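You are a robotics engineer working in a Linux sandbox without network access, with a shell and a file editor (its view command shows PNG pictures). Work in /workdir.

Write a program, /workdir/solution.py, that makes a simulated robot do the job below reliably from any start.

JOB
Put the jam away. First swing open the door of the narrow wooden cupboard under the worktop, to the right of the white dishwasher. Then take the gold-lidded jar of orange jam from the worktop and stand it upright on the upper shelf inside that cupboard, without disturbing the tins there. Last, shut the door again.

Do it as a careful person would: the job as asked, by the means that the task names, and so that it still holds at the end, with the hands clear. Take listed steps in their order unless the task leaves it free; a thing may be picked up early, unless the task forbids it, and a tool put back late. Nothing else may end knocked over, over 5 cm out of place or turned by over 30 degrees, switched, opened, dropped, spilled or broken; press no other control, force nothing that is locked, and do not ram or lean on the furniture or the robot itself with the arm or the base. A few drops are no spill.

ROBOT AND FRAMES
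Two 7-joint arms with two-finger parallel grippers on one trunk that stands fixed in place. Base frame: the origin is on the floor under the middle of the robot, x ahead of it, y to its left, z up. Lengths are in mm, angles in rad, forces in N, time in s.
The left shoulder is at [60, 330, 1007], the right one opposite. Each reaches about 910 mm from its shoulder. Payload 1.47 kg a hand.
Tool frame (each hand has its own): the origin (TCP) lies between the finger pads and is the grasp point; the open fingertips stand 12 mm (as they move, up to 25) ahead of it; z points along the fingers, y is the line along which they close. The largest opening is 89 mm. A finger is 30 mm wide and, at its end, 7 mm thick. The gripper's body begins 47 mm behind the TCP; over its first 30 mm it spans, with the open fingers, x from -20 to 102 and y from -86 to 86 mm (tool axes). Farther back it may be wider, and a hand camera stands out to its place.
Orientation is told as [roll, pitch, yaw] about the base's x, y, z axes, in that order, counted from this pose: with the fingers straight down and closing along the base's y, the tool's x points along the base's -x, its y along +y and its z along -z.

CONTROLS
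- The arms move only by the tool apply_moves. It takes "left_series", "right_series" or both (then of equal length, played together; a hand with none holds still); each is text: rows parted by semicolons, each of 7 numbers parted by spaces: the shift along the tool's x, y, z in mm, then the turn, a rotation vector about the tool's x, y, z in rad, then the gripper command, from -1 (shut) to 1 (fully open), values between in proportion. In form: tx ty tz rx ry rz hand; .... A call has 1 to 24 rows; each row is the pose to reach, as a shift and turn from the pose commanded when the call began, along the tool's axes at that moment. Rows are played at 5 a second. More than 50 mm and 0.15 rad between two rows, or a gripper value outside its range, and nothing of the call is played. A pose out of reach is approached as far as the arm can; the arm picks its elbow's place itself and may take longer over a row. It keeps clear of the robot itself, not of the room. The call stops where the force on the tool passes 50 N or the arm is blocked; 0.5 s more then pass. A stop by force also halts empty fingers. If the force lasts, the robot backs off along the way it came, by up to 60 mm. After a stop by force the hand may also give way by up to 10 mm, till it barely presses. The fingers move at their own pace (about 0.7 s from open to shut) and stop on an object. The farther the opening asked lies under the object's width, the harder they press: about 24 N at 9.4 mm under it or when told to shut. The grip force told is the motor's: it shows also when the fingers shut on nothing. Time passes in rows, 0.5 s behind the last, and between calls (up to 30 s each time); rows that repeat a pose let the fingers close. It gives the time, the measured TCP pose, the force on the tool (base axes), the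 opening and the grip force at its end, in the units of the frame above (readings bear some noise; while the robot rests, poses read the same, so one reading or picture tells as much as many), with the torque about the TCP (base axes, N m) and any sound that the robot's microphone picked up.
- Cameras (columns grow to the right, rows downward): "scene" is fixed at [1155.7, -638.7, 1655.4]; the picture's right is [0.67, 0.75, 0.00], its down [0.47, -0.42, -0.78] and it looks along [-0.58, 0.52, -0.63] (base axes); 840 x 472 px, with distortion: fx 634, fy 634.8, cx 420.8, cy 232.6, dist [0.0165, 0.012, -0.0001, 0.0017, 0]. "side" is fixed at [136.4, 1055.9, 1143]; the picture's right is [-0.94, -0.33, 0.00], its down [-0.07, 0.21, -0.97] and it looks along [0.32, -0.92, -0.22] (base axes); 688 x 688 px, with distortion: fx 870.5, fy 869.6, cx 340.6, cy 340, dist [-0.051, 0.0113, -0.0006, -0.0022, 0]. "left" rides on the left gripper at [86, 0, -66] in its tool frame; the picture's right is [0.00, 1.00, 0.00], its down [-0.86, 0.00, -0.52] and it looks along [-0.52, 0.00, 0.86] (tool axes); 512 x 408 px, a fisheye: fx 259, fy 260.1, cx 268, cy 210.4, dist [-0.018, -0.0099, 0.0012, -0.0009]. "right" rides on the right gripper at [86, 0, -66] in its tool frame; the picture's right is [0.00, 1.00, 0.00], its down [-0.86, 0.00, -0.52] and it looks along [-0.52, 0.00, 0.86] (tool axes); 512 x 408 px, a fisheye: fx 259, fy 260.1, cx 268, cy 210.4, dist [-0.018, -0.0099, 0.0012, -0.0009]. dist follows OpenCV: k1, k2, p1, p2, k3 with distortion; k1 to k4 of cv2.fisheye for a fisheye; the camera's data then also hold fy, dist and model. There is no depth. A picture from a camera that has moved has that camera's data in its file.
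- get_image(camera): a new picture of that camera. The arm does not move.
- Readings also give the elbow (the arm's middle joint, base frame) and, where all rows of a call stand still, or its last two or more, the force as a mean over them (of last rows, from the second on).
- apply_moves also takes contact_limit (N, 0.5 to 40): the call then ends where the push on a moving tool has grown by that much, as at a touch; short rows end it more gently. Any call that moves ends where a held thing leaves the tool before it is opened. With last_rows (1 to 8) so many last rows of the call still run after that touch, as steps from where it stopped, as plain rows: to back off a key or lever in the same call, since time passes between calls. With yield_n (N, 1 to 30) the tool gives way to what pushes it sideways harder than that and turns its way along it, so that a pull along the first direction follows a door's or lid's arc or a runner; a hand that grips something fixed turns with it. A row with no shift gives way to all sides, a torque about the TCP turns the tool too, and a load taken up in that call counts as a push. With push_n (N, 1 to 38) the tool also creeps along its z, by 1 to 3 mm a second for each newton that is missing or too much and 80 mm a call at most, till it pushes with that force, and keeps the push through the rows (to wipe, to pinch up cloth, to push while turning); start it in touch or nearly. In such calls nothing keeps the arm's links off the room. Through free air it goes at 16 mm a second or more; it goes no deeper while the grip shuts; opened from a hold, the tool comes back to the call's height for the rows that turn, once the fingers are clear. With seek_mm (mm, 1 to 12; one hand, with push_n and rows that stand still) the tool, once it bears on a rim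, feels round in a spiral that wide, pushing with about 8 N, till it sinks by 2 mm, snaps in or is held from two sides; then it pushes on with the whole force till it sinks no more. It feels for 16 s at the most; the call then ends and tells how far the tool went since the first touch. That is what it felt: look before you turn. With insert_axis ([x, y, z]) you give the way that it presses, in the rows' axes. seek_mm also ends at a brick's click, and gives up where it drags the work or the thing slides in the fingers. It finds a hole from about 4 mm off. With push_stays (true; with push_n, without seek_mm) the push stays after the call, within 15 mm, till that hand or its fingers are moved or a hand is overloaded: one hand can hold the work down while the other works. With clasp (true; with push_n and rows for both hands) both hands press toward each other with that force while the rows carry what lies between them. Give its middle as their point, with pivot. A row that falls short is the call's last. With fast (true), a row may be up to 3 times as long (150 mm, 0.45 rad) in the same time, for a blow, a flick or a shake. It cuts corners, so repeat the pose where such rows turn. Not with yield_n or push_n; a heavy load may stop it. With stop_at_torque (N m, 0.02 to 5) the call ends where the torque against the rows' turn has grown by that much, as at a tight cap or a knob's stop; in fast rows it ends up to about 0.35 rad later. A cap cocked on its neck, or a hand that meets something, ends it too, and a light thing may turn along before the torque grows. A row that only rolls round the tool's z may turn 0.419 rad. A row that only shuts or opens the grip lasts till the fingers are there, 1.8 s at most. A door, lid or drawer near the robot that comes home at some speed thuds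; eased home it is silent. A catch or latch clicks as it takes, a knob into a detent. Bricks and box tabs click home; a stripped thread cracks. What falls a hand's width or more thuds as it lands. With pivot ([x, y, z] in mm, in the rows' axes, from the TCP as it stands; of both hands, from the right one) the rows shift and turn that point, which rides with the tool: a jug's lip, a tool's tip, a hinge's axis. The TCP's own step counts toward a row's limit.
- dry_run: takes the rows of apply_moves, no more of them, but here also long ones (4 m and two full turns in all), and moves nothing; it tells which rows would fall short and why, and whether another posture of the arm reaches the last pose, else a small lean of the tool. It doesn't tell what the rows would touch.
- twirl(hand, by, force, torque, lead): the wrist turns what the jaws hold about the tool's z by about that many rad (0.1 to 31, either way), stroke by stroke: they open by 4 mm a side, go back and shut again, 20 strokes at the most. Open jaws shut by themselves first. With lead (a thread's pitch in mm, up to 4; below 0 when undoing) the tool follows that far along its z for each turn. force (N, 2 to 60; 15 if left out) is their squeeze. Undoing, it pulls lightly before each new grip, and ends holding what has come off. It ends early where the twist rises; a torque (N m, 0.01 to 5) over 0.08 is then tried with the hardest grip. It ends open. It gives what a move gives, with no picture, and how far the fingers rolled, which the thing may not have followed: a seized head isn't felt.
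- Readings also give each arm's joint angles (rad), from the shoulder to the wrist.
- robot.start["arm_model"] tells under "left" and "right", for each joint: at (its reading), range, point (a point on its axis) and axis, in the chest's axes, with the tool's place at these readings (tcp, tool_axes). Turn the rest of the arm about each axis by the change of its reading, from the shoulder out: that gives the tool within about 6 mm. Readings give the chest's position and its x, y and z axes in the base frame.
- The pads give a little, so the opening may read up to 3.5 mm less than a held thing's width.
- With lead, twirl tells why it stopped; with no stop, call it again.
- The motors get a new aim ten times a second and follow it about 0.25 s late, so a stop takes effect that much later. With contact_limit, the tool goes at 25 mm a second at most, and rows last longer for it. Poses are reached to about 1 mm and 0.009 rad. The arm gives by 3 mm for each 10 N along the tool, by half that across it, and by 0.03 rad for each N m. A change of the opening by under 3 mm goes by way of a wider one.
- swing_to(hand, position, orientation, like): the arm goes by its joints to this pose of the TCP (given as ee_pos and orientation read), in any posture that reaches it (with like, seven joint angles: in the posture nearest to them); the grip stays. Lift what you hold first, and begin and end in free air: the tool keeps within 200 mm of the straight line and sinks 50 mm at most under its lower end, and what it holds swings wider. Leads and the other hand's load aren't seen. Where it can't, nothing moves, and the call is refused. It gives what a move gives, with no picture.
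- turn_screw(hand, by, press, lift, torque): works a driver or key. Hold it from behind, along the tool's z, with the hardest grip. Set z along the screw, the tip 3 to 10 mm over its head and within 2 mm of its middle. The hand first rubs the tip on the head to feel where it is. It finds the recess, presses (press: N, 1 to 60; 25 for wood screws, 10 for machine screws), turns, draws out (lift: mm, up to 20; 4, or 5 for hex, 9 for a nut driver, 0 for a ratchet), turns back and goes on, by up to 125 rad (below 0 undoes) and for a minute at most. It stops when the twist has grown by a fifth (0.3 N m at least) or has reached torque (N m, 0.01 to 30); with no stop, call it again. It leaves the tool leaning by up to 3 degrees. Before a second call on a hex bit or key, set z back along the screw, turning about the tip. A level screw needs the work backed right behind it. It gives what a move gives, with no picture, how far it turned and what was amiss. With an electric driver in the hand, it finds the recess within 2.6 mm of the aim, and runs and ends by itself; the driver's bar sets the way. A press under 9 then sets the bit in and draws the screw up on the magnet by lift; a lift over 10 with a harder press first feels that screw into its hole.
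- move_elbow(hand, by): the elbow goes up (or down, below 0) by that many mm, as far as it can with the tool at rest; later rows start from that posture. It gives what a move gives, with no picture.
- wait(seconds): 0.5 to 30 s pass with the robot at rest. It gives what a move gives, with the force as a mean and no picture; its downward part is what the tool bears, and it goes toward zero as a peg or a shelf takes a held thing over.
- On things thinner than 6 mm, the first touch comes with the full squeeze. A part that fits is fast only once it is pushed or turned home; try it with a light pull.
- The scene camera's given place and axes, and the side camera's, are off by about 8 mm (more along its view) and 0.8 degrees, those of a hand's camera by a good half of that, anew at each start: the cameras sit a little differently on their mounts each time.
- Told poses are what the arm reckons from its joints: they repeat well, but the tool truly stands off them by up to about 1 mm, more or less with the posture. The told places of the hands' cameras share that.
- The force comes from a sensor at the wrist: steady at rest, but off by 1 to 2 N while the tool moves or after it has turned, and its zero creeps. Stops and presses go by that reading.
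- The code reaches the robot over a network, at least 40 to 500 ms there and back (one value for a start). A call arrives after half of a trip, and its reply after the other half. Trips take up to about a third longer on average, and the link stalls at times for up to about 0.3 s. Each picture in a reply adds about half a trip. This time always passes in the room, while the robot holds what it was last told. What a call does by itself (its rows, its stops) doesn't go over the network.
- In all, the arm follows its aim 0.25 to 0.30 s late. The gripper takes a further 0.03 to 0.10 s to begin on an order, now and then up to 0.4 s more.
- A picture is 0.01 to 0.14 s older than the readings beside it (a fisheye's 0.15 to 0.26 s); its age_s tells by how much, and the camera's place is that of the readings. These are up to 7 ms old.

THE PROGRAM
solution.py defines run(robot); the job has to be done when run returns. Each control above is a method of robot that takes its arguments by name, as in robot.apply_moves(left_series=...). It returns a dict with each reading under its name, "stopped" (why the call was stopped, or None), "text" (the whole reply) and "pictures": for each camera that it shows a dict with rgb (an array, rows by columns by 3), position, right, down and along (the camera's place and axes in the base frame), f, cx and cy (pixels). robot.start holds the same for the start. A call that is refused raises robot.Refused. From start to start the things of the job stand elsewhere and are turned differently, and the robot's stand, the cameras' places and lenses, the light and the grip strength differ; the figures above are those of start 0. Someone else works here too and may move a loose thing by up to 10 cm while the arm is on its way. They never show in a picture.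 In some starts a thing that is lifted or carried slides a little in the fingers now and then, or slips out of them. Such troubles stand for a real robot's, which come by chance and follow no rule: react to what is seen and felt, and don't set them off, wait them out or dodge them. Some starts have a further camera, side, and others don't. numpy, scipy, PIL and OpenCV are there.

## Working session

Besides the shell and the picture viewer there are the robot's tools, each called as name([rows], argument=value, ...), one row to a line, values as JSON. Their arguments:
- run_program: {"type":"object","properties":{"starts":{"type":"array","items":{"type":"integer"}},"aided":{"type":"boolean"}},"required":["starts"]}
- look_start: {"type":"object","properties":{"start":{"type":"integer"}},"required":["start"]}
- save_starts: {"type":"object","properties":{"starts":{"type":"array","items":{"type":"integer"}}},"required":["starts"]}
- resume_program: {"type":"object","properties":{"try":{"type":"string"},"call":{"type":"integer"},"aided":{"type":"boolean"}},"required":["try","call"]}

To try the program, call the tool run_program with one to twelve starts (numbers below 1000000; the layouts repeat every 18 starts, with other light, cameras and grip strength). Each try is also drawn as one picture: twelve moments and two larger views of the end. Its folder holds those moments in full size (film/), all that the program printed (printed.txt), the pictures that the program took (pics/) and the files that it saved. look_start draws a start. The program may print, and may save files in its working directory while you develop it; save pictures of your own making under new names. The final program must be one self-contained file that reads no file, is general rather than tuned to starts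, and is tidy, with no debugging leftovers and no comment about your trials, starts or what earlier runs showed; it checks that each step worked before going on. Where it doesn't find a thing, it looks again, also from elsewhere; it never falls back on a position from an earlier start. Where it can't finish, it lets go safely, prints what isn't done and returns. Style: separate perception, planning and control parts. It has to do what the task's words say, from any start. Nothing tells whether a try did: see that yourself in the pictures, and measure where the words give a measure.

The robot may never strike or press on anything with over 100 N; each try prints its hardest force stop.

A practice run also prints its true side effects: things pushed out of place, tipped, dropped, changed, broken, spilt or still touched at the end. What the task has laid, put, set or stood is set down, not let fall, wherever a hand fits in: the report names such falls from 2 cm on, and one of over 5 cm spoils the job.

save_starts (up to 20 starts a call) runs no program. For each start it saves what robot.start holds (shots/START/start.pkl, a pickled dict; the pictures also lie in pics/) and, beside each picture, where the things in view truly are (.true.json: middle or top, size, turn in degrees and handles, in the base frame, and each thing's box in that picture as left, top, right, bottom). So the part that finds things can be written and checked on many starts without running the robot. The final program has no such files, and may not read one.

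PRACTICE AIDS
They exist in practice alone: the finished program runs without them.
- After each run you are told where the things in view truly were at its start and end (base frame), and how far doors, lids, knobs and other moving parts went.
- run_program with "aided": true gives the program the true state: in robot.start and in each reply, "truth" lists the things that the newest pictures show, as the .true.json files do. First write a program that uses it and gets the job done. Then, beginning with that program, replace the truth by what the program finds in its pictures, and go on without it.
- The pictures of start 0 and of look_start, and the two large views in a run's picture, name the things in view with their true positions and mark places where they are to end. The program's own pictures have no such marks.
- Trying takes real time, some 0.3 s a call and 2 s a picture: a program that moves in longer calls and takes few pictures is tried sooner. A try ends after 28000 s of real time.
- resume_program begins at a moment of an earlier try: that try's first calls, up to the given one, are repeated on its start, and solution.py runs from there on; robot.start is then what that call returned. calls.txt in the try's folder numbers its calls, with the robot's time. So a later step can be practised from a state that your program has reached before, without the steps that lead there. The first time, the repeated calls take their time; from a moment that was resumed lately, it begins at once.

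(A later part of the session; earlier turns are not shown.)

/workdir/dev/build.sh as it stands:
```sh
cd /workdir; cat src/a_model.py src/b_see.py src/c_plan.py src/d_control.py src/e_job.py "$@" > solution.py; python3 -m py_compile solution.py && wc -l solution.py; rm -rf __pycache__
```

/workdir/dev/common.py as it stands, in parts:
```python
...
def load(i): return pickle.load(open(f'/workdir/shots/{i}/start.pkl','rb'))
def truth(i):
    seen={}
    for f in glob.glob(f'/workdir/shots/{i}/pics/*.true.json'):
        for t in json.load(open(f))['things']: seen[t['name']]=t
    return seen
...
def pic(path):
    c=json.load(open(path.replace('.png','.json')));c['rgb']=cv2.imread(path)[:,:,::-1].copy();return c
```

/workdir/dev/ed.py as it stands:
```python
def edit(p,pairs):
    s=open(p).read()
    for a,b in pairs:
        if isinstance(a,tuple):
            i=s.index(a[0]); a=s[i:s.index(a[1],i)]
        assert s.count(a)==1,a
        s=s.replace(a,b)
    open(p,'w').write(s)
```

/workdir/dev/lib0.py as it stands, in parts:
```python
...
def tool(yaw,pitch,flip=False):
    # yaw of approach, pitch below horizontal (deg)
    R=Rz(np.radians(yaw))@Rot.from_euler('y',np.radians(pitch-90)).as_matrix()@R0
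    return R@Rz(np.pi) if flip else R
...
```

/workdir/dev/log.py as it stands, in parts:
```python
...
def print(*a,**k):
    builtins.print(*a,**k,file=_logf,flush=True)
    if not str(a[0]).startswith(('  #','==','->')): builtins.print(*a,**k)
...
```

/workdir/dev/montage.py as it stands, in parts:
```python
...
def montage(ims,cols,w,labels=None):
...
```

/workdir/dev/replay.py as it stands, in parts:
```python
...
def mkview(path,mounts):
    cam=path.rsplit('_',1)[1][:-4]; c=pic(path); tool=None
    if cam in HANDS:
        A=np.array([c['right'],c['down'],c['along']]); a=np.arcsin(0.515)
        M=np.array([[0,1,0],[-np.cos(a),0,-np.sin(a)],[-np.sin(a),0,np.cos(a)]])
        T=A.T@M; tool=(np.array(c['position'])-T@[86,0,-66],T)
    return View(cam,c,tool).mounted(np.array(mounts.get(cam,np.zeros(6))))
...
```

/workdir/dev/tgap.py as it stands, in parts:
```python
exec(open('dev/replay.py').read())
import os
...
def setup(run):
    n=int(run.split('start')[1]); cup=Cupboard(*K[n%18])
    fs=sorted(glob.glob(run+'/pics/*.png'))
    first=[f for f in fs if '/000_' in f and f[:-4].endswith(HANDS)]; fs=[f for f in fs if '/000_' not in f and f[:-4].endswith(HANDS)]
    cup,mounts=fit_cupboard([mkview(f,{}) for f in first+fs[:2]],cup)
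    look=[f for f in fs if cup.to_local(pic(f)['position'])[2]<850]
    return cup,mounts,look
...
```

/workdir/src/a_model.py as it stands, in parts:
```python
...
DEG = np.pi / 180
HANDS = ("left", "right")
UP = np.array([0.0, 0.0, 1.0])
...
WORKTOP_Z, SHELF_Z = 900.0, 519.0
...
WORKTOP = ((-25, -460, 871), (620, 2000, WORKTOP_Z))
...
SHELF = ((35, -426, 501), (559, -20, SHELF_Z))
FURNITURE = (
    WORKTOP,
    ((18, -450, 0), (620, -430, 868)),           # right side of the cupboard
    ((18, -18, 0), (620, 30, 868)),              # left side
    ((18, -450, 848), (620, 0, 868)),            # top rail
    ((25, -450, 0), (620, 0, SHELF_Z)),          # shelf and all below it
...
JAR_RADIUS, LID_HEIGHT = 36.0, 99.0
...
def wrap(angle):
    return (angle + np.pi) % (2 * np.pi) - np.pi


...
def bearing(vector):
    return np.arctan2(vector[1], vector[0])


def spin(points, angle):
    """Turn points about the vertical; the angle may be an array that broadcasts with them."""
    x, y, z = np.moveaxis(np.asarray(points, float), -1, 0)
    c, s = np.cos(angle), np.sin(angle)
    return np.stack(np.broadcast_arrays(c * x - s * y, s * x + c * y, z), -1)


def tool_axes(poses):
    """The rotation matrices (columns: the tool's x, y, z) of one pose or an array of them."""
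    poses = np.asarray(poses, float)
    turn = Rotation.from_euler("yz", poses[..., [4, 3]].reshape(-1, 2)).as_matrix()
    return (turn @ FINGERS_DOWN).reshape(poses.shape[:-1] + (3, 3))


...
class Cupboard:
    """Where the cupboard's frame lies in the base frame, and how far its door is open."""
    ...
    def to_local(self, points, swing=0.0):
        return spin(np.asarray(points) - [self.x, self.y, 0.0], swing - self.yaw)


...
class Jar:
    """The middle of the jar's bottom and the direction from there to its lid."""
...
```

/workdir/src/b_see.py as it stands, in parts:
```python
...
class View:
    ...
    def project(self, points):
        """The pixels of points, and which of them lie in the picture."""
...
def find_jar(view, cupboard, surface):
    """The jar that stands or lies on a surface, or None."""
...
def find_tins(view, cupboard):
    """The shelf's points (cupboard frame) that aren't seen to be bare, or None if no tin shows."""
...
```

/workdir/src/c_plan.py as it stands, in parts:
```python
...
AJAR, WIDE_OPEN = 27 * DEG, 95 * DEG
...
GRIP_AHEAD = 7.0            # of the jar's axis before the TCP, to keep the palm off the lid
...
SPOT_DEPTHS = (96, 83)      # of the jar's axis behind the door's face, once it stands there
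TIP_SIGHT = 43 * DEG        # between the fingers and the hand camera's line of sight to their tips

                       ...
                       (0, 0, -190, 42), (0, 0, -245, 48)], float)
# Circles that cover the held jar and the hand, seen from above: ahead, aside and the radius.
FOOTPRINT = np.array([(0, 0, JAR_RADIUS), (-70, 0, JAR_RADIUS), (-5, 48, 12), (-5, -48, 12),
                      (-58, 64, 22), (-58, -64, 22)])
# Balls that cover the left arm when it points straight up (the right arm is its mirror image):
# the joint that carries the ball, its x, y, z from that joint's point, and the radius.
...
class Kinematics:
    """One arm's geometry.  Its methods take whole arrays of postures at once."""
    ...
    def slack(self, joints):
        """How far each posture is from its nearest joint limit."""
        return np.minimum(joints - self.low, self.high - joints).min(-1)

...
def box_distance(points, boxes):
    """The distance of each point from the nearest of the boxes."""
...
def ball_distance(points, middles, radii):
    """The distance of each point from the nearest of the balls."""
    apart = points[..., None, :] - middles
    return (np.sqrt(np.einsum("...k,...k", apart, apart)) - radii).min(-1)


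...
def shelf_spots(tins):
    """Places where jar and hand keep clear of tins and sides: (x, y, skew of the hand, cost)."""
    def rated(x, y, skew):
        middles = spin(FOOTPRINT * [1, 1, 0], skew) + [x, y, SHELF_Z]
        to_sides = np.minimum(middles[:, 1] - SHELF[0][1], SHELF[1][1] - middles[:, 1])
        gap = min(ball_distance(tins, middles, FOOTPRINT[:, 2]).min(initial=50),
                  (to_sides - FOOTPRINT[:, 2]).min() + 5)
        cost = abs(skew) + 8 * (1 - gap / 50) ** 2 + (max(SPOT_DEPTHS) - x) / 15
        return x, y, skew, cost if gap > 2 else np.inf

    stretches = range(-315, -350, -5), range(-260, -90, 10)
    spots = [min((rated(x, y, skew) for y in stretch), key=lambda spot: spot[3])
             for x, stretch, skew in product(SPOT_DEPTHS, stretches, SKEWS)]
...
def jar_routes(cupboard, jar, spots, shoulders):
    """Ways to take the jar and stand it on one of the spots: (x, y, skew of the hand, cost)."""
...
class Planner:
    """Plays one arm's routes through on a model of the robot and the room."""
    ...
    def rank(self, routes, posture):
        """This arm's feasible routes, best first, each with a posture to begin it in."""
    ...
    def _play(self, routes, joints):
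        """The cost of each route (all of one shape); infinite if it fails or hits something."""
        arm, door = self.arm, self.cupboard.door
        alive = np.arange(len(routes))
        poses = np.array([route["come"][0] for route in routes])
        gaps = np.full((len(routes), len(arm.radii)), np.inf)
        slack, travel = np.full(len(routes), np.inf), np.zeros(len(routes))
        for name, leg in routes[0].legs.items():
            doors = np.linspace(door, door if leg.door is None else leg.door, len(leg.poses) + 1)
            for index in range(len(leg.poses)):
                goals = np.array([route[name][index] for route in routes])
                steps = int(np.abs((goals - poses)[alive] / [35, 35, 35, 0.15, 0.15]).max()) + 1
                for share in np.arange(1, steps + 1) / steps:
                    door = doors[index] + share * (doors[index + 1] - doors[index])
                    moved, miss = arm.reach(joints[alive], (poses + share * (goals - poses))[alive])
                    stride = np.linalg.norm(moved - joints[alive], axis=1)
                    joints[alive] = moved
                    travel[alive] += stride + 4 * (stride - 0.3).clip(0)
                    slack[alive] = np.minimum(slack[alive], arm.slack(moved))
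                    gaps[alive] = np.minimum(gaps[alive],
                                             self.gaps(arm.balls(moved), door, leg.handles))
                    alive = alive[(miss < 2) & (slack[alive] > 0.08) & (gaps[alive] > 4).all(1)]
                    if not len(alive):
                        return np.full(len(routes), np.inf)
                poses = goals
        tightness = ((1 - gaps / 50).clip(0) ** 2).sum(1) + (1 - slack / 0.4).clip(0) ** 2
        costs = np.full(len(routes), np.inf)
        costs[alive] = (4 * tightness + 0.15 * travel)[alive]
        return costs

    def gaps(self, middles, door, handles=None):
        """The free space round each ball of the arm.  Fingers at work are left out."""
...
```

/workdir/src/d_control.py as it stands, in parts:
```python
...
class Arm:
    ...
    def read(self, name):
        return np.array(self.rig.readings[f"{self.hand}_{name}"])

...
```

View /tmp/m.png

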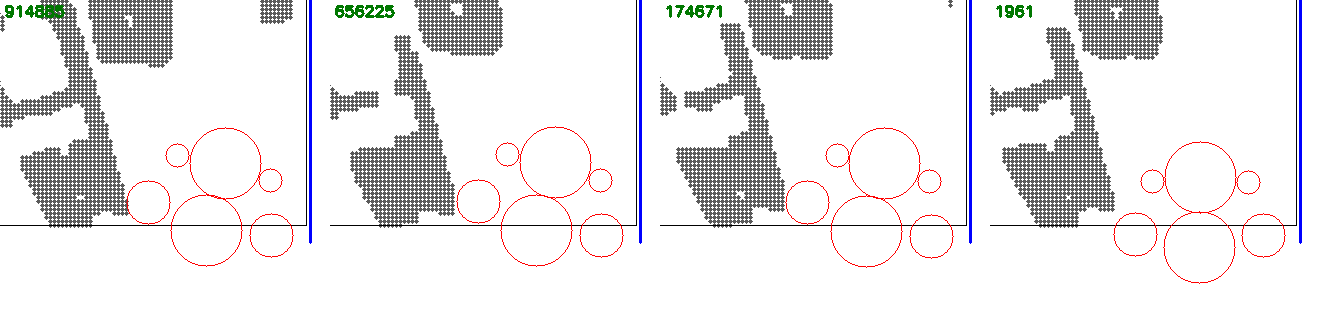

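```bash
cd /workdir && cat dev/common.py; ls dev; ls shots | head -50; cat runs/021_start914885/*.txt | tail -30; ls runs/021_start914885 runs/021_start914885/film; grep -l -i "tin" -r runs/0*/log.txt | head
```

```text
import pickle,json,glob,numpy as np,cv2
from scipy.spatial.transform import Rotation as Rot
np.set_printoptions(precision=2,suppress=True,linewidth=160)
def load(i): return pickle.load(open(f'/workdir/shots/{i}/start.pkl','rb'))
def truth(i):
    seen={}
    for f in glob.glob(f'/workdir/shots/{i}/pics/*.true.json'):
        for t in json.load(open(f))['things']: seen[t['name']]=t
    return seen
def kframe(i):
    t=truth(i)['end cupboard door']
    p=np.array(t['pivot']);h=np.array(t['handles'][0]);d=h-p
    yaw=np.arctan2(d[1],d[0])-np.arctan2(-412,-40)
    yaw=np.radians(round(np.degrees(yaw)/5)*5)
    return p[0],p[1],yaw
def Kd(c):
    return np.array([[c['f'],0,c['cx']],[0,c.get('fy',c['f']),c['cy']],[0,0,1.]]),np.array(c.get('dist',[0,0,0,0,0]),float)
def axes(c): return np.array([c['right'],c['down'],c['along']],float)
def rays(c,px):
    K,d=Kd(c);px=np.array(px,float).reshape(-1,1,2)
    n=(cv2.fisheye.undistortPoints(px,K,d) if c.get('model')=='fisheye' else cv2.undistortPoints(px,K,d)).reshape(-1,2)
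    r=np.c_[n,np.ones(len(n))]@axes(c)
    return r/np.linalg.norm(r,axis=1)[:,None]
def onplane(c,px,ax,val):
    r=rays(c,px);p=np.array(c['position'])
    return p+r*((val-p[ax])/r[:,ax])[:,None]
def proj(c,P):
    K,d=Kd(c);Q=(np.array(P,float).reshape(-1,3)-np.array(c['position']))@axes(c).T
    if c.get('model')=='fisheye':
        r=np.hypot(Q[:,0],Q[:,1])+1e-9;t=np.arctan2(r,Q[:,2]);t2=t*t
        td=t*(1+t2*(d[0]+t2*(d[1]+t2*(d[2]+t2*d[3]))))
        return np.c_[K[0,0]*td*Q[:,0]/r+K[0,2],K[1,1]*td*Q[:,1]/r+K[1,2]]
    return cv2.projectPoints(Q,np.zeros(3),np.zeros(3),K,d)[0].reshape(-1,2)
def tri(obs):
    A=np.zeros((3,3));b=np.zeros(3)
    for c,px in obs:
        r=rays(c,[px])[0];M=np.eye(3)-np.outer(r,r);A+=M;b+=M@np.array(c['position'])
    return np.linalg.solve(A,b)
def pic(path):
    c=json.load(open(path.replace('.png','.json')));c['rgb']=cv2.imread(path)[:,:,::-1].copy();return c
a.txt
aided1.py
b.txt
build.sh
carve.py
common.py
data.py
doors.py
ed.py
ik0.py
lib0.py
log.py
m_right.png
m_scene.png
m_side.png
montage.py
mounts.pkl
o.png
overlay.py
r2.py
rect.py
replay.py
said.py
smounts.pkl
summ.py
t1.py
t10.py
t11.py
t12.py
t13.py
t14.py
t1b.py
t2.py
t3.py
t4.py
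t5.py
t6.py
t7.py
t8.py
t9.py
tgap.py
tins3.py
tins_check.py
tins_check2.py
tjar.py
tjar2.py
tjar3.py
tjar4.py
tjar5.py
tlook.py
tlook2.py
tly.py
tmoved.py
tplan.py
tsee.py
tun.py
x1.py
x2.py
x3.py
x4.py
x5.py
x6.py
0
1
10
11
12
13
14
15
16
17
18
19
2
20
21
22
23
24
25
26
27
28
29
3
30
31
32
33
34
35
4
5
6
7
8
9
97 235.8 s apply_moves
98 240.4 s apply_moves
99 242.2 s apply_moves
100 243.5 s apply_moves
101 248.2 s apply_moves
102 253.0 s apply_moves
103 254.3 s apply_moves
104 256.0 s apply_moves
105 259.6 s apply_moves
106 260.0 s get_image
107 265.9 s swing_to
108 267.8 s swing_to
109 268.2 s dry_run
110 272.6 s swing_to
111 275.0 s swing_to
112 275.5 s dry_run
113 276.0 s get_image
114 281.0 s apply_moves
115 282.5 s apply_moves
116 287.2 s apply_moves
117 288.7 s apply_moves
118 292.2 s apply_moves
119 295.6 s apply_moves
120 301.5 s apply_moves
121 303.2 s apply_moves
122 306.1 s apply_moves
123 307.6 s apply_moves
124 311.4 s apply_moves
125 311.8 s get_image
Done: the jar stands on the upper shelf and the door is shut.
runs/021_start914885:
calls.txt
film
film.png
pics
printed.txt
solution.py

runs/021_start914885/film:
00_0s.png
01_19s.png
02_36s.png
03_61s.png
04_83s.png
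05_100s.png
06_131s.png
07_155s.png
08_187s.png
09_226s.png
10_268s.png
11_312s.png
runs/005_start10/log.txt
runs/005_start13/log.txt
runs/005_start14/log.txt
runs/005_start15/log.txt
runs/005_start4/log.txt
runs/005_start8/log.txt
runs/005_start9/log.txt
runs/007_start16/log.txt
runs/008_start0/log.txt
runs/008_start11/log.txt
```

```bash
cd /workdir && cat dev/tmoved.py; cat dev/montage.py; python3 - <<'E'
import cv2,numpy as np
r='runs/021_start914885/pics/'
ims=[cv2.imread(r+f) for f in ('061_left.png','101_right.png','110_right.png')]
ims=[(255*(i/255.)**0.6).astype(np.uint8) for i in ims]
cv2.imwrite('/tmp/m.png',np.hstack(ims))
E
```

```text
import sys,time,os
from common import load,truth,kframe
exec(open('../src/a_model.py').read()+open('../src/c_plan.py').read())
mode=sys.argv[1]
for i in map(int,sys.argv[2:]):
    s=load(i);j=truth(i)['apricot jam jar']['centre'];cup=Cupboard(*kframe(i),WIDE_OPEN)
    arms={h:Kinematics(s['arm_model'][h],np.array(s['chest position'])) for h in HANDS}
    tin=np.array(list(product(range(-40,41,5),range(-40,41,5),[0])))
    spots=shelf_spots(spin(tin,13*DEG)+[*((94,-202) if i in(7,9,11,17) else (180,-202)),SHELF_Z])
    p0=cup.to_local([j[0],j[1],900.]);out=[]
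    for a in np.arange(0,360,60)*DEG:
        if mode=='m': jar=Jar(cup.to_base((p0+100*heading(a)).clip([5,-425,0],None)),UP)
        else:
            ax=heading(a+cup.yaw); jar=Jar(cup.to_base(p0)+36*UP-45*ax,ax)
        R=list(jar_routes(cup,jar,spots,{h:k.shoulder for h,k in arms.items()}));o=''
        for h in HANDS[::-1]:
            r=Planner(arms,h,cup).rank(R,np.array(s[h+'_joint angles']))
            if r: o+=f'{h[0]}{len(r)}/{r[0].cost:.0f}'
            if len(r)>10: break
        out.append(o or '--NONE--')
    print(i,p0[:2].round(),*out,flush=True)
import sys,cv2,numpy as np
def montage(ims,cols,w,labels=None):
    out=[]
    h=max(int(i.shape[0]*w/i.shape[1]) for i in ims)
    for k,i in enumerate(ims):
        r=cv2.resize(i,(w,int(i.shape[0]*w/i.shape[1])),interpolation=cv2.INTER_AREA)
        c=np.zeros((h,w,3),np.uint8); c[:r.shape[0]]=r
        if labels: cv2.putText(c,str(labels[k]),(4,18),0,0.6,(0,255,255),2)
        out.append(c)
    while len(out)%cols: out.append(np.zeros_like(out[0]))
    return np.vstack([np.hstack(out[i:i+cols]) for i in range(0,len(out),cols)])
if __name__=='__main__':
    o,cols,w=sys.argv[1],int(sys.argv[2]),int(sys.argv[3])
    fs=sys.argv[4:]
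    cv2.imwrite(o,montage([cv2.imread(f) for f in fs],cols,w,[f.replace('shots/','').replace('/pics/',' ').replace('.png','')[-22:] for f in fs]))
```

View /tmp/m.png

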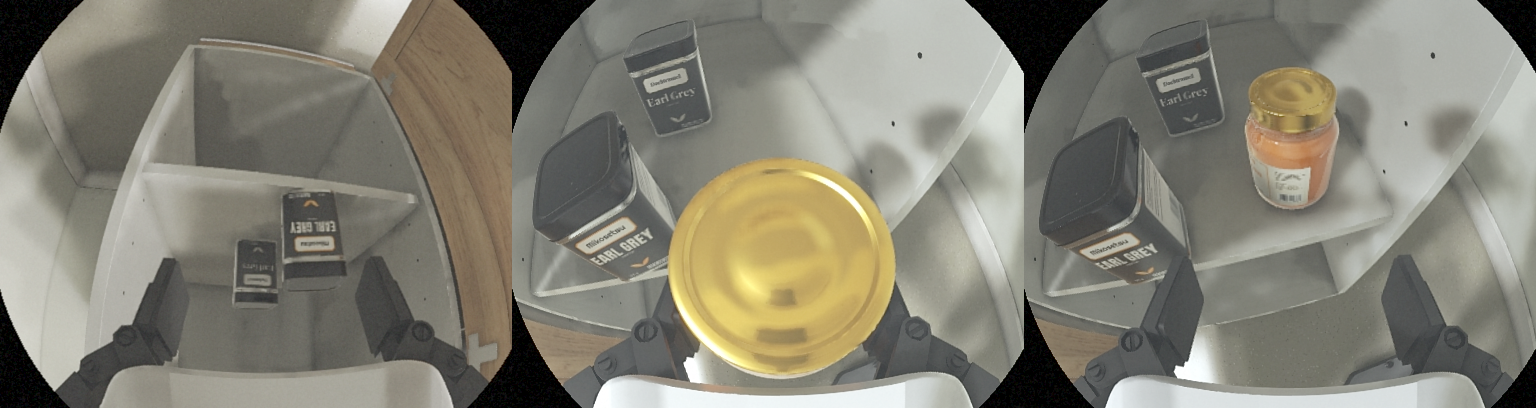

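```bash
cd /workdir && cat > /tmp/t.py <<'E'
exec(open('dev/tgap.py').read().split("if __name__")[0])
run='runs/021_start914885'
cup,mounts,look=setup(run)
ims=[]
for f,xx in ((look[1],15),(look[1],0)):
    v=mkview(f,mounts); rgb=(255*(cv2.imread(f)/255.)**.55).astype(np.uint8)
    z,y=np.mgrid[30:-90:-1/3.5,-110:110:1/3.5]
    P=np.stack([np.full(z.shape,xx),y,z],-1)@v.tool[1].T+v.tool[0]
    px,_=v.project(P); im=cv2.remap(rgb,px[...,0].astype('f'),px[...,1].astype('f'),cv2.INTER_CUBIC)
    Q=lambda y,z:(int((y+110)*3.5),int((30-z)*3.5))
    for a,s,r in FOOTPRINT[2:]: cv2.circle(im,Q(s,a+7),int(r*3.5),(0,0,255))
    for zz in range(-80,30,20): cv2.putText(im,str(zz),Q(0,zz),0,.4,(255,0,0)); cv2.line(im,Q(-110,zz),Q(110,zz),(255,200,100))
    for yy in (-86,-70,-55,55,70,86): cv2.line(im,Q(yy,30),Q(yy,-90),(100,200,100)); cv2.putText(im,str(yy),Q(yy,25),0,.4,(0,90,0))
    ims.append(im)
cv2.imwrite('/tmp/m.png',np.hstack(ims))
E
OMP_NUM_THREADS=1 python3 /tmp/t.py; python3 - <<'E'
import cv2,numpy as np
ims=[cv2.imread(f'/workdir/shots/{i}/pics/000_scene.png') for i in (0,)]
cv2.imwrite('/tmp/n.png',cv2.resize(ims[0],None,fx=1.8,fy=1.8,interpolation=cv2.INTER_CUBIC))
E
```

```text
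(no output)
```

View /tmp/m.png

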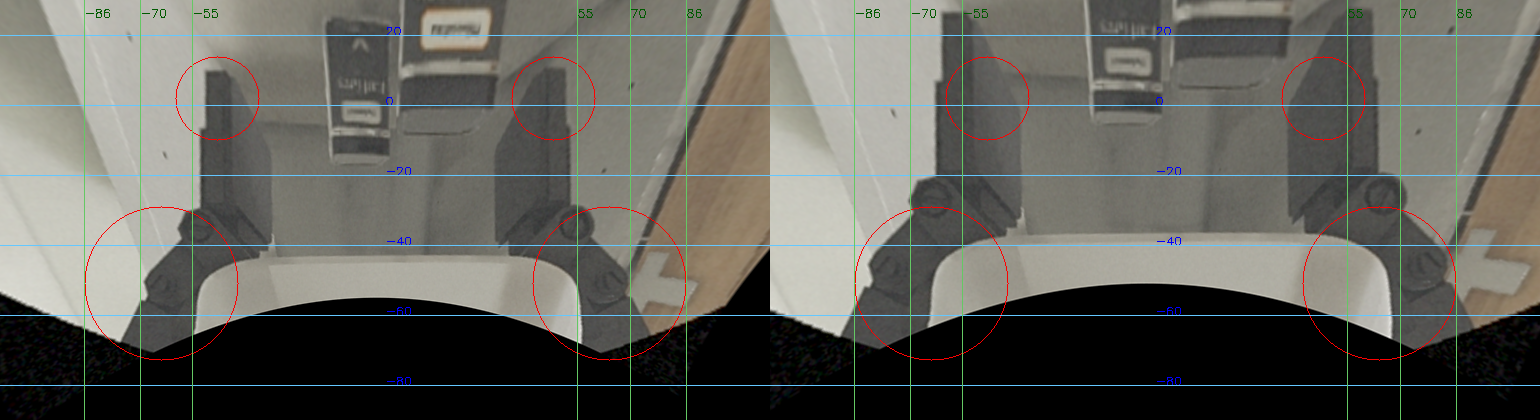

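```bash
cd /workdir && cat > dev/tcache.py <<'E'
exec(open('dev/tgap.py').read().split("if __name__")[0])
import pickle
out={}
for run in sys.argv[2:]:
    try:
        cup,mounts,look=setup(run)
        f=[f for f in look if cup.to_local(pic(f)['position'])[2]<850][1]
        tins=find_tins(mkview(f,mounts),cup); v=mkview(look[-1],mounts); j=cup.to_local(find_jar(v,cup,SHELF).foot)
        out[run]=dict(tins=tins,jar=j,skew=wrap(bearing(v.tool[1][:,2])-cup.yaw),dip=np.arcsin(-v.tool[1][2,2]),hand=v.camera,cup=(cup.x,cup.y,cup.yaw),look=f,eye=cup.to_local(pic(f)['position']),mounts=mounts)
    except Exception as e: print(run,repr(e))
pickle.dump(out,open(sys.argv[1],'wb'))
E
export OMP_NUM_THREADS=1; python3 dev/tcache.py /tmp/c1.pkl runs/019* runs/020* & python3 dev/tcache.py /tmp/c2.pkl runs/021* runs/022* runs/023*; wait
cat > /tmp/t.py <<'E'
exec(open('dev/replay.py').read())
import pickle
from montage import montage
D={**pickle.load(open('/tmp/c1.pkl','rb')),**pickle.load(open('/tmp/c2.pkl','rb'))}
FP=np.array([(a-b,s*y,r) for a,y,r in ((0,0,36),(-5,48,12),(-58,64,22)) for s in(-1,1) for b in range(0,100,8)])
def gap(t,x,y,sk): return ball_distance(t,spin(FP*[1,1,0],sk)+[x,y,SHELF_Z],FP[:,2]).min()
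ims=[];seen=set()
for run,d in sorted(D.items(),key=lambda e:int(e[0].split('start')[1])%18):
    l=int(run.split('start')[1])%18;t=d['tins']
    print(l,run[5:],d['hand'],d['jar'][:2].round(),round(d['skew']/DEG),round(d['dip']/DEG),'gap %.0f'%gap(t,*d['jar'][:2],d['skew']),'| 83/-330/0: %.0f'%gap(t,83,-330,0),'96/-335/0: %.0f'%gap(t,96,-335,0),'83/-315/15: %.0f'%gap(t,83,-315,15*DEG),d['eye'].round())
    if l not in seen:
        seen.add(l)
        im=np.full((460,450,3),255,np.uint8); P=lambda p:(int(-p[1]),int(440-p[0]))
        for q in t: cv2.circle(im,P(q),2,(90,90,90),-1)
        cv2.rectangle(im,P(SHELF[0]),P(SHELF[1]),(0,0,0))
        for m,r in zip(spin(FP*[1,1,0],d['skew'])+d['jar'],FP[:,2]): cv2.circle(im,P(m),int(r),(0,0,255))
        cv2.putText(im,str(l),(380,50),0,1.5,(0,120,0),3); ims.append(im)
cv2.imwrite('/tmp/m.png',montage(ims,6,250))
E
python3 /tmp/t.py
```

```text
0 020_start729108 right [  96. -341.] -30 30 gap 40 | 83/-330/0: 63 96/-335/0: 57 83/-315/15: 58 [-143. -207.  795.]
0 021_start710856 right [ 106. -322.] -15 30 gap 32 | 83/-330/0: 64 96/-335/0: 57 83/-315/15: 58 [-142. -208.  794.]
1 019_start214957 right [  96. -259.] -15 30 gap 98 | 83/-330/0: 159 96/-335/0: 153 83/-315/15: 154 [-217. -202.  709.]
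1 020_start5671 right [  96. -314.] -30 30 gap 115 | 83/-330/0: 156 96/-335/0: 150 83/-315/15: 153 [-216. -202.  708.]
1 021_start328987 right [  98. -314.] -30 31 gap 115 | 83/-330/0: 143 96/-335/0: 129 83/-315/15: 148 [-215. -203.  708.]
1 022_start214957 right [ 115. -324.] -30 30 gap 108 | 83/-330/0: 159 96/-335/0: 153 83/-315/15: 154 [-216. -202.  708.]
2 019_start903458 right [  83. -336.] -30 30 gap 49 | 83/-330/0: 61 96/-335/0: 54 83/-315/15: 55 [-217. -205.  709.]
2 020_start138764 right [  85. -336.] -30 30 gap 45 | 83/-330/0: 60 96/-335/0: 54 83/-315/15: 55 [-216. -205.  708.]
2 023_start599240 right [  84. -330.] -30 30 gap 44 | 83/-330/0: 61 96/-335/0: 54 83/-315/15: 56 [-215. -202.  709.]
3 019_start898977 right [  97. -259.] 0 20 gap 137 | 83/-330/0: 105 96/-335/0: 91 83/-315/15: 106 [-216. -203.  708.]
3 021_start918777 right [  96. -257.] 0 20 gap 142 | 83/-330/0: 129 96/-335/0: 115 83/-315/15: 134 [-216. -203.  709.]
4 019_start677218 left [  84. -339.] -30 30 gap 37 | 83/-330/0: 51 96/-335/0: 46 83/-315/15: 49 [-216. -309.  707.]
4 020_start219730 left [  96. -330.] -15 30 gap 31 | 83/-330/0: 48 96/-335/0: 43 83/-315/15: 46 [-216. -308.  708.]
4 021_start226048 left [  95. -331.] -15 30 gap 34 | 83/-330/0: 48 96/-335/0: 43 83/-315/15: 47 [-216. -309.  708.]
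5 019_start862709 left [  96. -315.] -15 30 gap 60 | 83/-330/0: 77 96/-335/0: 66 83/-315/15: 73 [-216. -309.  707.]
5 020_start132953 left [  98. -314.] -15 30 gap 53 | 83/-330/0: 72 96/-335/0: 61 83/-315/15: 69 [-215. -308.  708.]
5 022_start862709 left [  97. -314.] -15 31 gap 59 | 83/-330/0: 76 96/-335/0: 65 83/-315/15: 73 [-216. -308.  706.]
5 023_start693077 left [  97. -314.] -30 30 gap 58 | 83/-330/0: 79 96/-335/0: 69 83/-315/15: 75 [-216. -309.  707.]
6 019_start15648 right [  96. -316.] -30 30 gap 181 | 83/-330/0: 211 96/-335/0: 202 83/-315/15: 204 [-217. -204.  708.]
6 023_start533832 right [ 101. -316.] -30 30 gap 78 | 83/-330/0: 82 96/-335/0: 68 83/-315/15: 83 [-216. -203.  707.]
7 020_start85039 right [  83. -324.] 0 30 gap 19 | 83/-330/0: 24 96/-335/0: 19 83/-315/15: 16 [-142. -207.  794.]
7 021_start174013 right [  90. -325.] 0 30 gap 14 | 83/-330/0: 23 96/-335/0: 16 83/-315/15: 12 [-141. -207.  794.]
7 023_start948499 right [  85. -324.] 0 30 gap 18 | 83/-330/0: 24 96/-335/0: 22 83/-315/15: 16 [-142. -207.  795.]
8 020_start524924 left [  97. -314.] -30 30 gap 50 | 83/-330/0: 65 96/-335/0: 53 83/-315/15: 64 [-215. -308.  707.]
8 023_start224198 left [  97. -313.] -30 30 gap 54 | 83/-330/0: 69 96/-335/0: 57 83/-315/15: 68 [-215. -307.  708.]
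9 019_start294309 right [  96. -325.] 0 30 gap 18 | 83/-330/0: 24 96/-335/0: 23 83/-315/15: 14 [-218. -203.  708.]
9 023_start660519 right [  97. -326.] 0 30 gap 17 | 83/-330/0: 24 96/-335/0: 23 83/-315/15: 14 [-217. -204.  708.]
10 019_start188452 left [  84. -260.] 10 20 gap 151 | 83/-330/0: 118 96/-335/0: 105 83/-315/15: 121 [-217. -203.  707.]
10 020_start913834 left [  98. -259.] 15 30 gap 139 | 83/-330/0: 121 96/-335/0: 108 83/-315/15: 126 [-216. -309.  707.]
10 021_start565516 right [  96. -315.] -15 30 gap 157 | 83/-330/0: 175 96/-335/0: 166 83/-315/15: 169 [-141. -207.  794.]
10 022_start188452 right [  96. -315.] -15 30 gap 160 | 83/-330/0: 179 96/-335/0: 170 83/-315/15: 172 [-142. -207.  794.]
11 020_start728561 right [  98. -325.] 0 30 gap 19 | 83/-330/0: 24 96/-335/0: 29 83/-315/15: 18 [-217. -202.  709.]
11 021_start811271 right [  98. -323.] 0 30 gap 17 | 83/-330/0: 24 96/-335/0: 28 83/-315/15: 18 [-217. -202.  708.]
12 020_start940530 right [  97. -260.] -15 30 gap 39 | 83/-330/0: 79 96/-335/0: 67 83/-315/15: 75 [-143. -208.  794.]
12 021_start208650 right [  97. -260.] -15 30 gap 54 | 83/-330/0: 79 96/-335/0: 67 83/-315/15: 75 [-141. -206.  795.]
13 020_start163885 right [  82. -319.] -15 30 gap 44 | 83/-330/0: 60 96/-335/0: 54 83/-315/15: 56 [-217. -202.  708.]
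13 023_start533191 right [  87. -315.] -15 30 gap 40 | 83/-330/0: 62 96/-335/0: 54 83/-315/15: 55 [-216. -202.  708.]
14 019_start255848 left [  85. -315.] -30 30 gap 166 | 83/-330/0: 207 96/-335/0: 204 83/-315/15: 205 [-215. -308.  707.]
14 021_start303458 left [  97. -260.] -30 30 gap 114 | 83/-330/0: 189 96/-335/0: 175 83/-315/15: 195 [-216. -309.  707.]
14 023_start218012 left [  98. -316.] -30 30 gap 136 | 83/-330/0: 143 96/-335/0: 129 83/-315/15: 149 [-216. -308.  708.]
15 019_start459591 left [  85. -329.] -30 30 gap 45 | 83/-330/0: 64 96/-335/0: 57 83/-315/15: 58 [-215. -308.  708.]
15 023_start921741 left [  83. -329.] -31 30 gap 46 | 83/-330/0: 63 96/-335/0: 57 83/-315/15: 58 [-216. -309.  707.]
16 019_start481660 right [  82. -313.] -15 30 gap 193 | 83/-330/0: 204 96/-335/0: 196 83/-315/15: 196 [-217. -203.  708.]
16 023_start549484 right [  85. -315.] -15 30 gap 112 | 83/-330/0: 105 96/-335/0: 92 83/-315/15: 110 [-217. -202.  708.]
17 019_start329885 right [  82. -330.] 0 30 gap 15 | 83/-330/0: 13 96/-335/0: 10 83/-315/15: 16 [-215. -309.  707.]
17 020_start1961 right [  83. -330.] 0 30 gap 13 | 83/-330/0: 13 96/-335/0: 10 83/-315/15: 16 [-216. -308.  707.]
17 021_start174671 right [  96. -345.] -15 30 gap 1 | 83/-330/0: 13 96/-335/0: 10 83/-315/15: 16 [-216. -308.  707.]
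17 021_start656225 right [  97. -345.] -15 30 gap 0 | 83/-330/0: 11 96/-335/0: 8 83/-315/15: 16 [-216. -309.  707.]
17 021_start914885 right [  97. -345.] -15 30 gap -3 | 83/-330/0: 8 96/-335/0: 5 83/-315/15: 13 [-214. -307.  705.]
```

View /tmp/m.png

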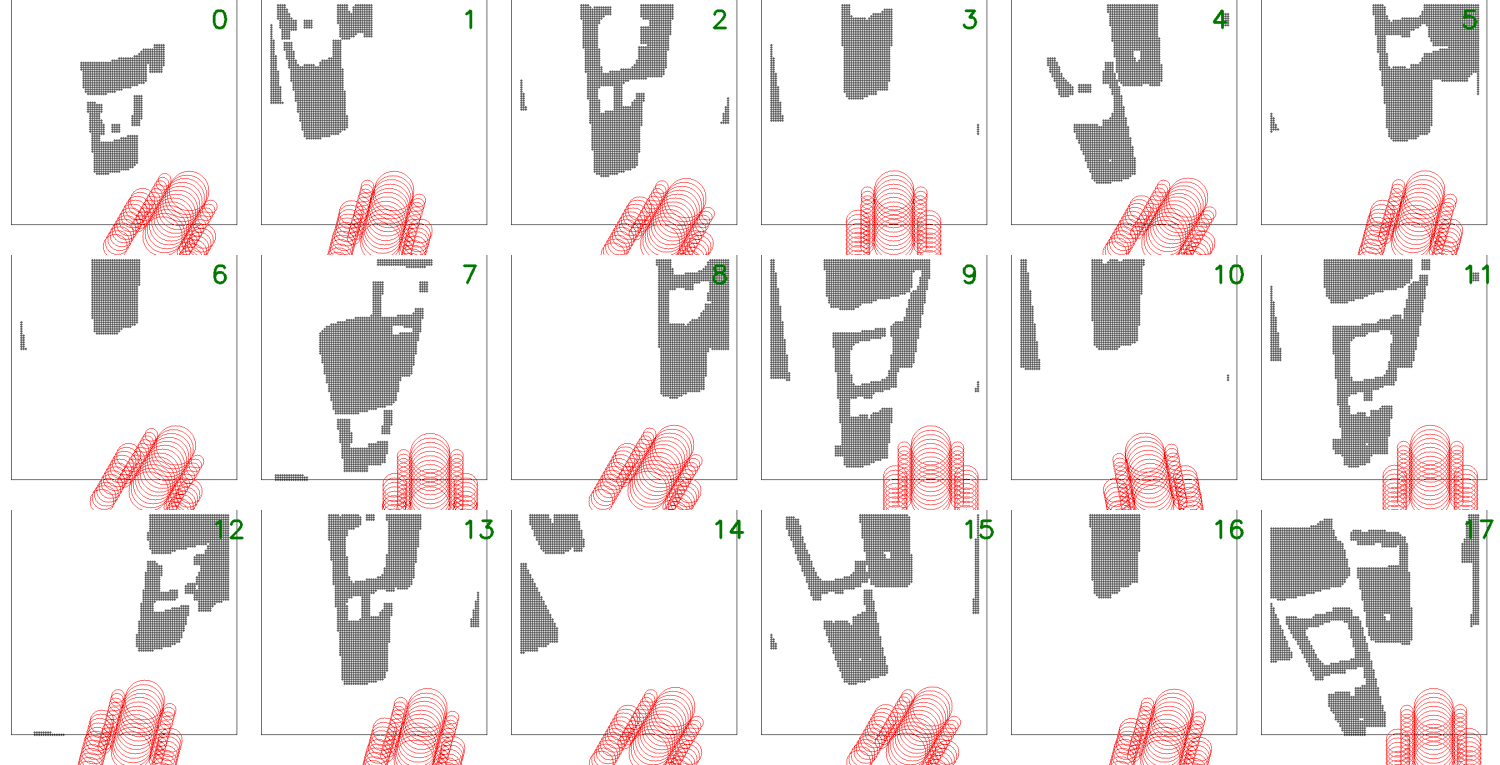

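```bash
cd /workdir && python3 - <<'E'
exec(open('dev/ed.py').read())
edit('src/a_model.py',[('''FURNITURE = (
    WORKTOP,
    ((18, -450, 0), (620, -430, 868)),           # right side of the cupboard
    ((18, -18, 0), (620, 30, 868)),              # left side
''','''SIDES = (((18, -450, 0), (620, -430, 868)), ((18, -18, 0), (620, 30, 868)))
FURNITURE = (
    WORKTOP,
    *SIDES,
''')])
edit('src/c_plan.py',[('''# Circles that cover the held jar and the hand, seen from above: ahead, aside and the radius.
FOOTPRINT = np.array([(0, 0, JAR_RADIUS), (-70, 0, JAR_RADIUS), (-5, 48, 12), (-5, -48, 12),
                      (-58, 64, 22), (-58, -64, 22)])
''','''# Circles that cover jar, finger and knuckle, seen from above: ahead, aside and the radius.
# The footprint is all that they pass over on the way in and out.
HAND_CIRCLES = ((0, 0, JAR_RADIUS), (-5, 48, 12), (-58, 64, 22))
FOOTPRINT = np.array([(ahead - back, side * aside, radius) for (ahead, aside, radius), side, back
                      in product(HAND_CIRCLES, (-1, 1), range(0, 100, 8))])
'''),('''        to_sides = np.minimum(middles[:, 1] - SHELF[0][1], SHELF[1][1] - middles[:, 1])
        gap = min(ball_distance(tins, middles, FOOTPRINT[:, 2]).min(initial=50),
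                  (to_sides - FOOTPRINT[:, 2]).min() + 5)
        cost = abs(skew) + 8 * (1 - gap / 50) ** 2 + (max(SPOT_DEPTHS) - x) / 15
        return x, y, skew, cost if gap > 2 else np.inf

    stretches = range(-315, -350, -5), range(-260, -90, 10)
''','''        to_tins = ball_distance(tins, middles, FOOTPRINT[:, 2]).min(initial=50)
        to_sides = (box_distance(middles, SIDES) - FOOTPRINT[:, 2]).min()
        if min(to_tins, to_sides) < LEAST_GAP:
            return x, y, skew, np.inf
        gap = min(to_tins, to_sides + 5)
        return x, y, skew, 100 / gap + abs(skew) + (max(SPOT_DEPTHS) - x) / 15

    tins = tins[tins[:, 0] < 2 * max(SPOT_DEPTHS)]
    stretches = range(-315, -360, -5), range(-260, -90, 10)
'''),('''TIP_SIGHT =''','''LEAST_GAP = 4.0             # between the robot and anything that it is not to touch
TIP_SIGHT ='''),
('''                    alive = alive[(miss < 2) & (slack[alive] > 0.08) & (gaps[alive] > 4).all(1)]
''','''                    clear = (gaps[alive] > LEAST_GAP).all(1)
                    alive = alive[clear & (miss < 2) & (slack[alive] > 0.08)]
''')])
E
cat > dev/tspots.py <<'E'
exec(open('dev/replay.py').read())
import pickle,time
from common import load,truth
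D={**pickle.load(open('/tmp/c1.pkl','rb')),**pickle.load(open('/tmp/c2.pkl','rb'))}
L=list(map(int,sys.argv[1:]))
for run,d in sorted(D.items(),key=lambda e:int(e[0].split('start')[1])%18):
    l=int(run.split('start')[1])%18;t=d['tins']
    if l not in L: continue
    t0=time.time();spots=shelf_spots(t);t0=time.time()-t0
    s=load(l);j=truth(l)['apricot jam jar']['centre'];cup=Cupboard(*d['cup'],WIDE_OPEN)
    arms={h:Kinematics(s['arm_model'][h],np.array(s['chest position'])) for h in HANDS}
    R=list(jar_routes(cup,Jar(np.array([j[0],j[1],900.]),UP),spots,{h:k.shoulder for h,k in arms.items()}));o=''
    for h in HANDS:
        r=Planner(arms,h,cup).rank(R,np.array(s[h+'_joint angles'])); o+=f' {h[0]}{len(r)}'
        for q in r[:2]:
            p=q['stand'][0]; c=cup.to_local(p[:3]+GRIP_AHEAD*tool_axes(p)[:,2]); sk=wrap(p[3]-np.pi-cup.yaw); m=spin(FOOTPRINT*[1,1,0],sk)+[c[0],c[1],SHELF_Z]
            o+=f' ({c[0]:.0f},{c[1]:.0f},{sk/DEG:.0f} tin{ball_distance(t,m,FOOTPRINT[:,2]).min():.0f} side{(box_distance(m,SIDES)-FOOTPRINT[:,2]).min():.0f} c{q.cost:.0f})'
    print(l,run[14:],len(spots),'%.1fs'%t0,o,flush=True)
E
export OMP_NUM_THREADS=1; python3 dev/tspots.py 17 9 4 > /tmp/a.txt & python3 dev/tspots.py 7 11 0 > /tmp/b.txt; wait; cat /tmp/a.txt /tmp/b.txt
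```

```text
4 677218 13 0.3s  l102 (96,-350,-30 tin32 side29 c9) (96,-350,-30 tin32 side29 c9) r186 (83,-325,-15 tin39 side37 c8) (83,-345,-30 tin40 side34 c9)
4 219730 13 0.2s  l92 (83,-345,-30 tin37 side34 c10) (96,-355,-30 tin31 side24 c10) r189 (83,-345,-30 tin37 side34 c9) (96,-330,-15 tin31 side31 c9)
4 226048 13 0.1s  l94 (96,-330,-15 tin33 side31 c10) (83,-345,-30 tin39 side34 c10) r192 (96,-330,-15 tin33 side31 c9) (83,-330,-15 tin40 side32 c9)
9 294309 7 0.2s  l16 (83,-325,0 tin19 side19 c12) (83,-325,0 tin19 side19 c12) r95 (83,-325,0 tin19 side19 c12) (83,-325,0 tin19 side19 c12)
9 660519 7 0.3s  l32 (83,-325,0 tin19 side19 c12) (83,-325,0 tin19 side19 c12) r118 (96,-330,-0 tin20 side14 c11) (83,-325,0 tin19 side19 c11)
17 329885 6 0.3s  l12 (83,-355,-15 tin15 side7 c18) (83,-355,-15 tin15 side7 c19) r97 (96,-355,-15 tin12 side6 c17) (83,-335,0 tin17 side9 c17)
17 1961 6 0.2s  l9 (83,-355,-15 tin15 side7 c19) (83,-355,-15 tin15 side7 c19) r93 (83,-335,0 tin17 side9 c17) (83,-335,0 tin17 side9 c17)
17 174671 6 0.2s  l9 (96,-355,-15 tin12 side6 c18) (96,-355,-15 tin12 side6 c19) r85 (83,-355,-15 tin15 side7 c17) (83,-355,-15 tin15 side7 c17)
17 656225 6 0.2s  l4 (83,-355,-15 tin14 side7 c20) (83,-355,-15 tin14 side7 c20) r72 (83,-335,0 tin14 side9 c17) (83,-335,0 tin14 side9 c17)
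17 914885 6 0.3s  l5 (83,-355,-15 tin10 side7 c21) (83,-355,-15 tin10 side7 c22) r66 (83,-335,-0 tin11 side9 c19) (83,-335,-0 tin11 side9 c19)
0 729108 15 0.2s  l0 r151 (96,-325,-15 tin41 side36 c8) (96,-325,-15 tin41 side36 c8)
0 710856 16 0.1s  l0 r138 (96,-325,-15 tin41 side36 c8) (96,-340,-30 tin42 side39 c8)
7 85039 7 0.2s  l0 r151 (83,-325,0 tin19 side19 c12) (83,-325,0 tin19 side19 c13)
7 174013 6 0.2s  l0 r118 (83,-325,0 tin19 side19 c14) (83,-325,0 tin19 side19 c14)
7 948499 7 0.2s  l0 r133 (96,-330,0 tin19 side14 c12) (96,-330,0 tin19 side14 c12)
11 728561 7 0.3s  l23 (96,-325,0 tin19 side19 c11) (83,-325,0 tin19 side19 c11) r97 (96,-325,0 tin19 side19 c11) (83,-345,-15 tin23 side17 c11)
11 811271 7 0.2s  l12 (96,-325,0 tin19 side19 c11) (96,-325,0 tin19 side19 c12) r110 (83,-325,0 tin19 side19 c12) (83,-345,-15 tin22 side17 c12)
```

```bash
cd /workdir && sh dev/build.sh && awk 'length>100' solution.py; md5sum solution.py; cp solution.py /tmp/solution_v3.py; cat > dev/fresh.py <<'E'
import sys,os,random
used={int(d.split('start')[1]) for d in os.listdir('/workdir/runs') if 'start' in d}
out=[]
for l in map(int,sys.argv[1:]):
    while (n:=random.randrange(10,55000)*18+l) in used: pass
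    used.add(n); out.append(n)
print(out)
E
python3 dev/fresh.py 17 17 17 17 17 17 7 7 9 9 11 11
```

```text
1368 solution.py
e1ac71bfc46fa4b1e2d48ebcf579fe74  solution.py
[682757, 481877, 384515, 760823, 382913, 408257, 857761, 196027, 267741, 203607, 847721, 424577]
```

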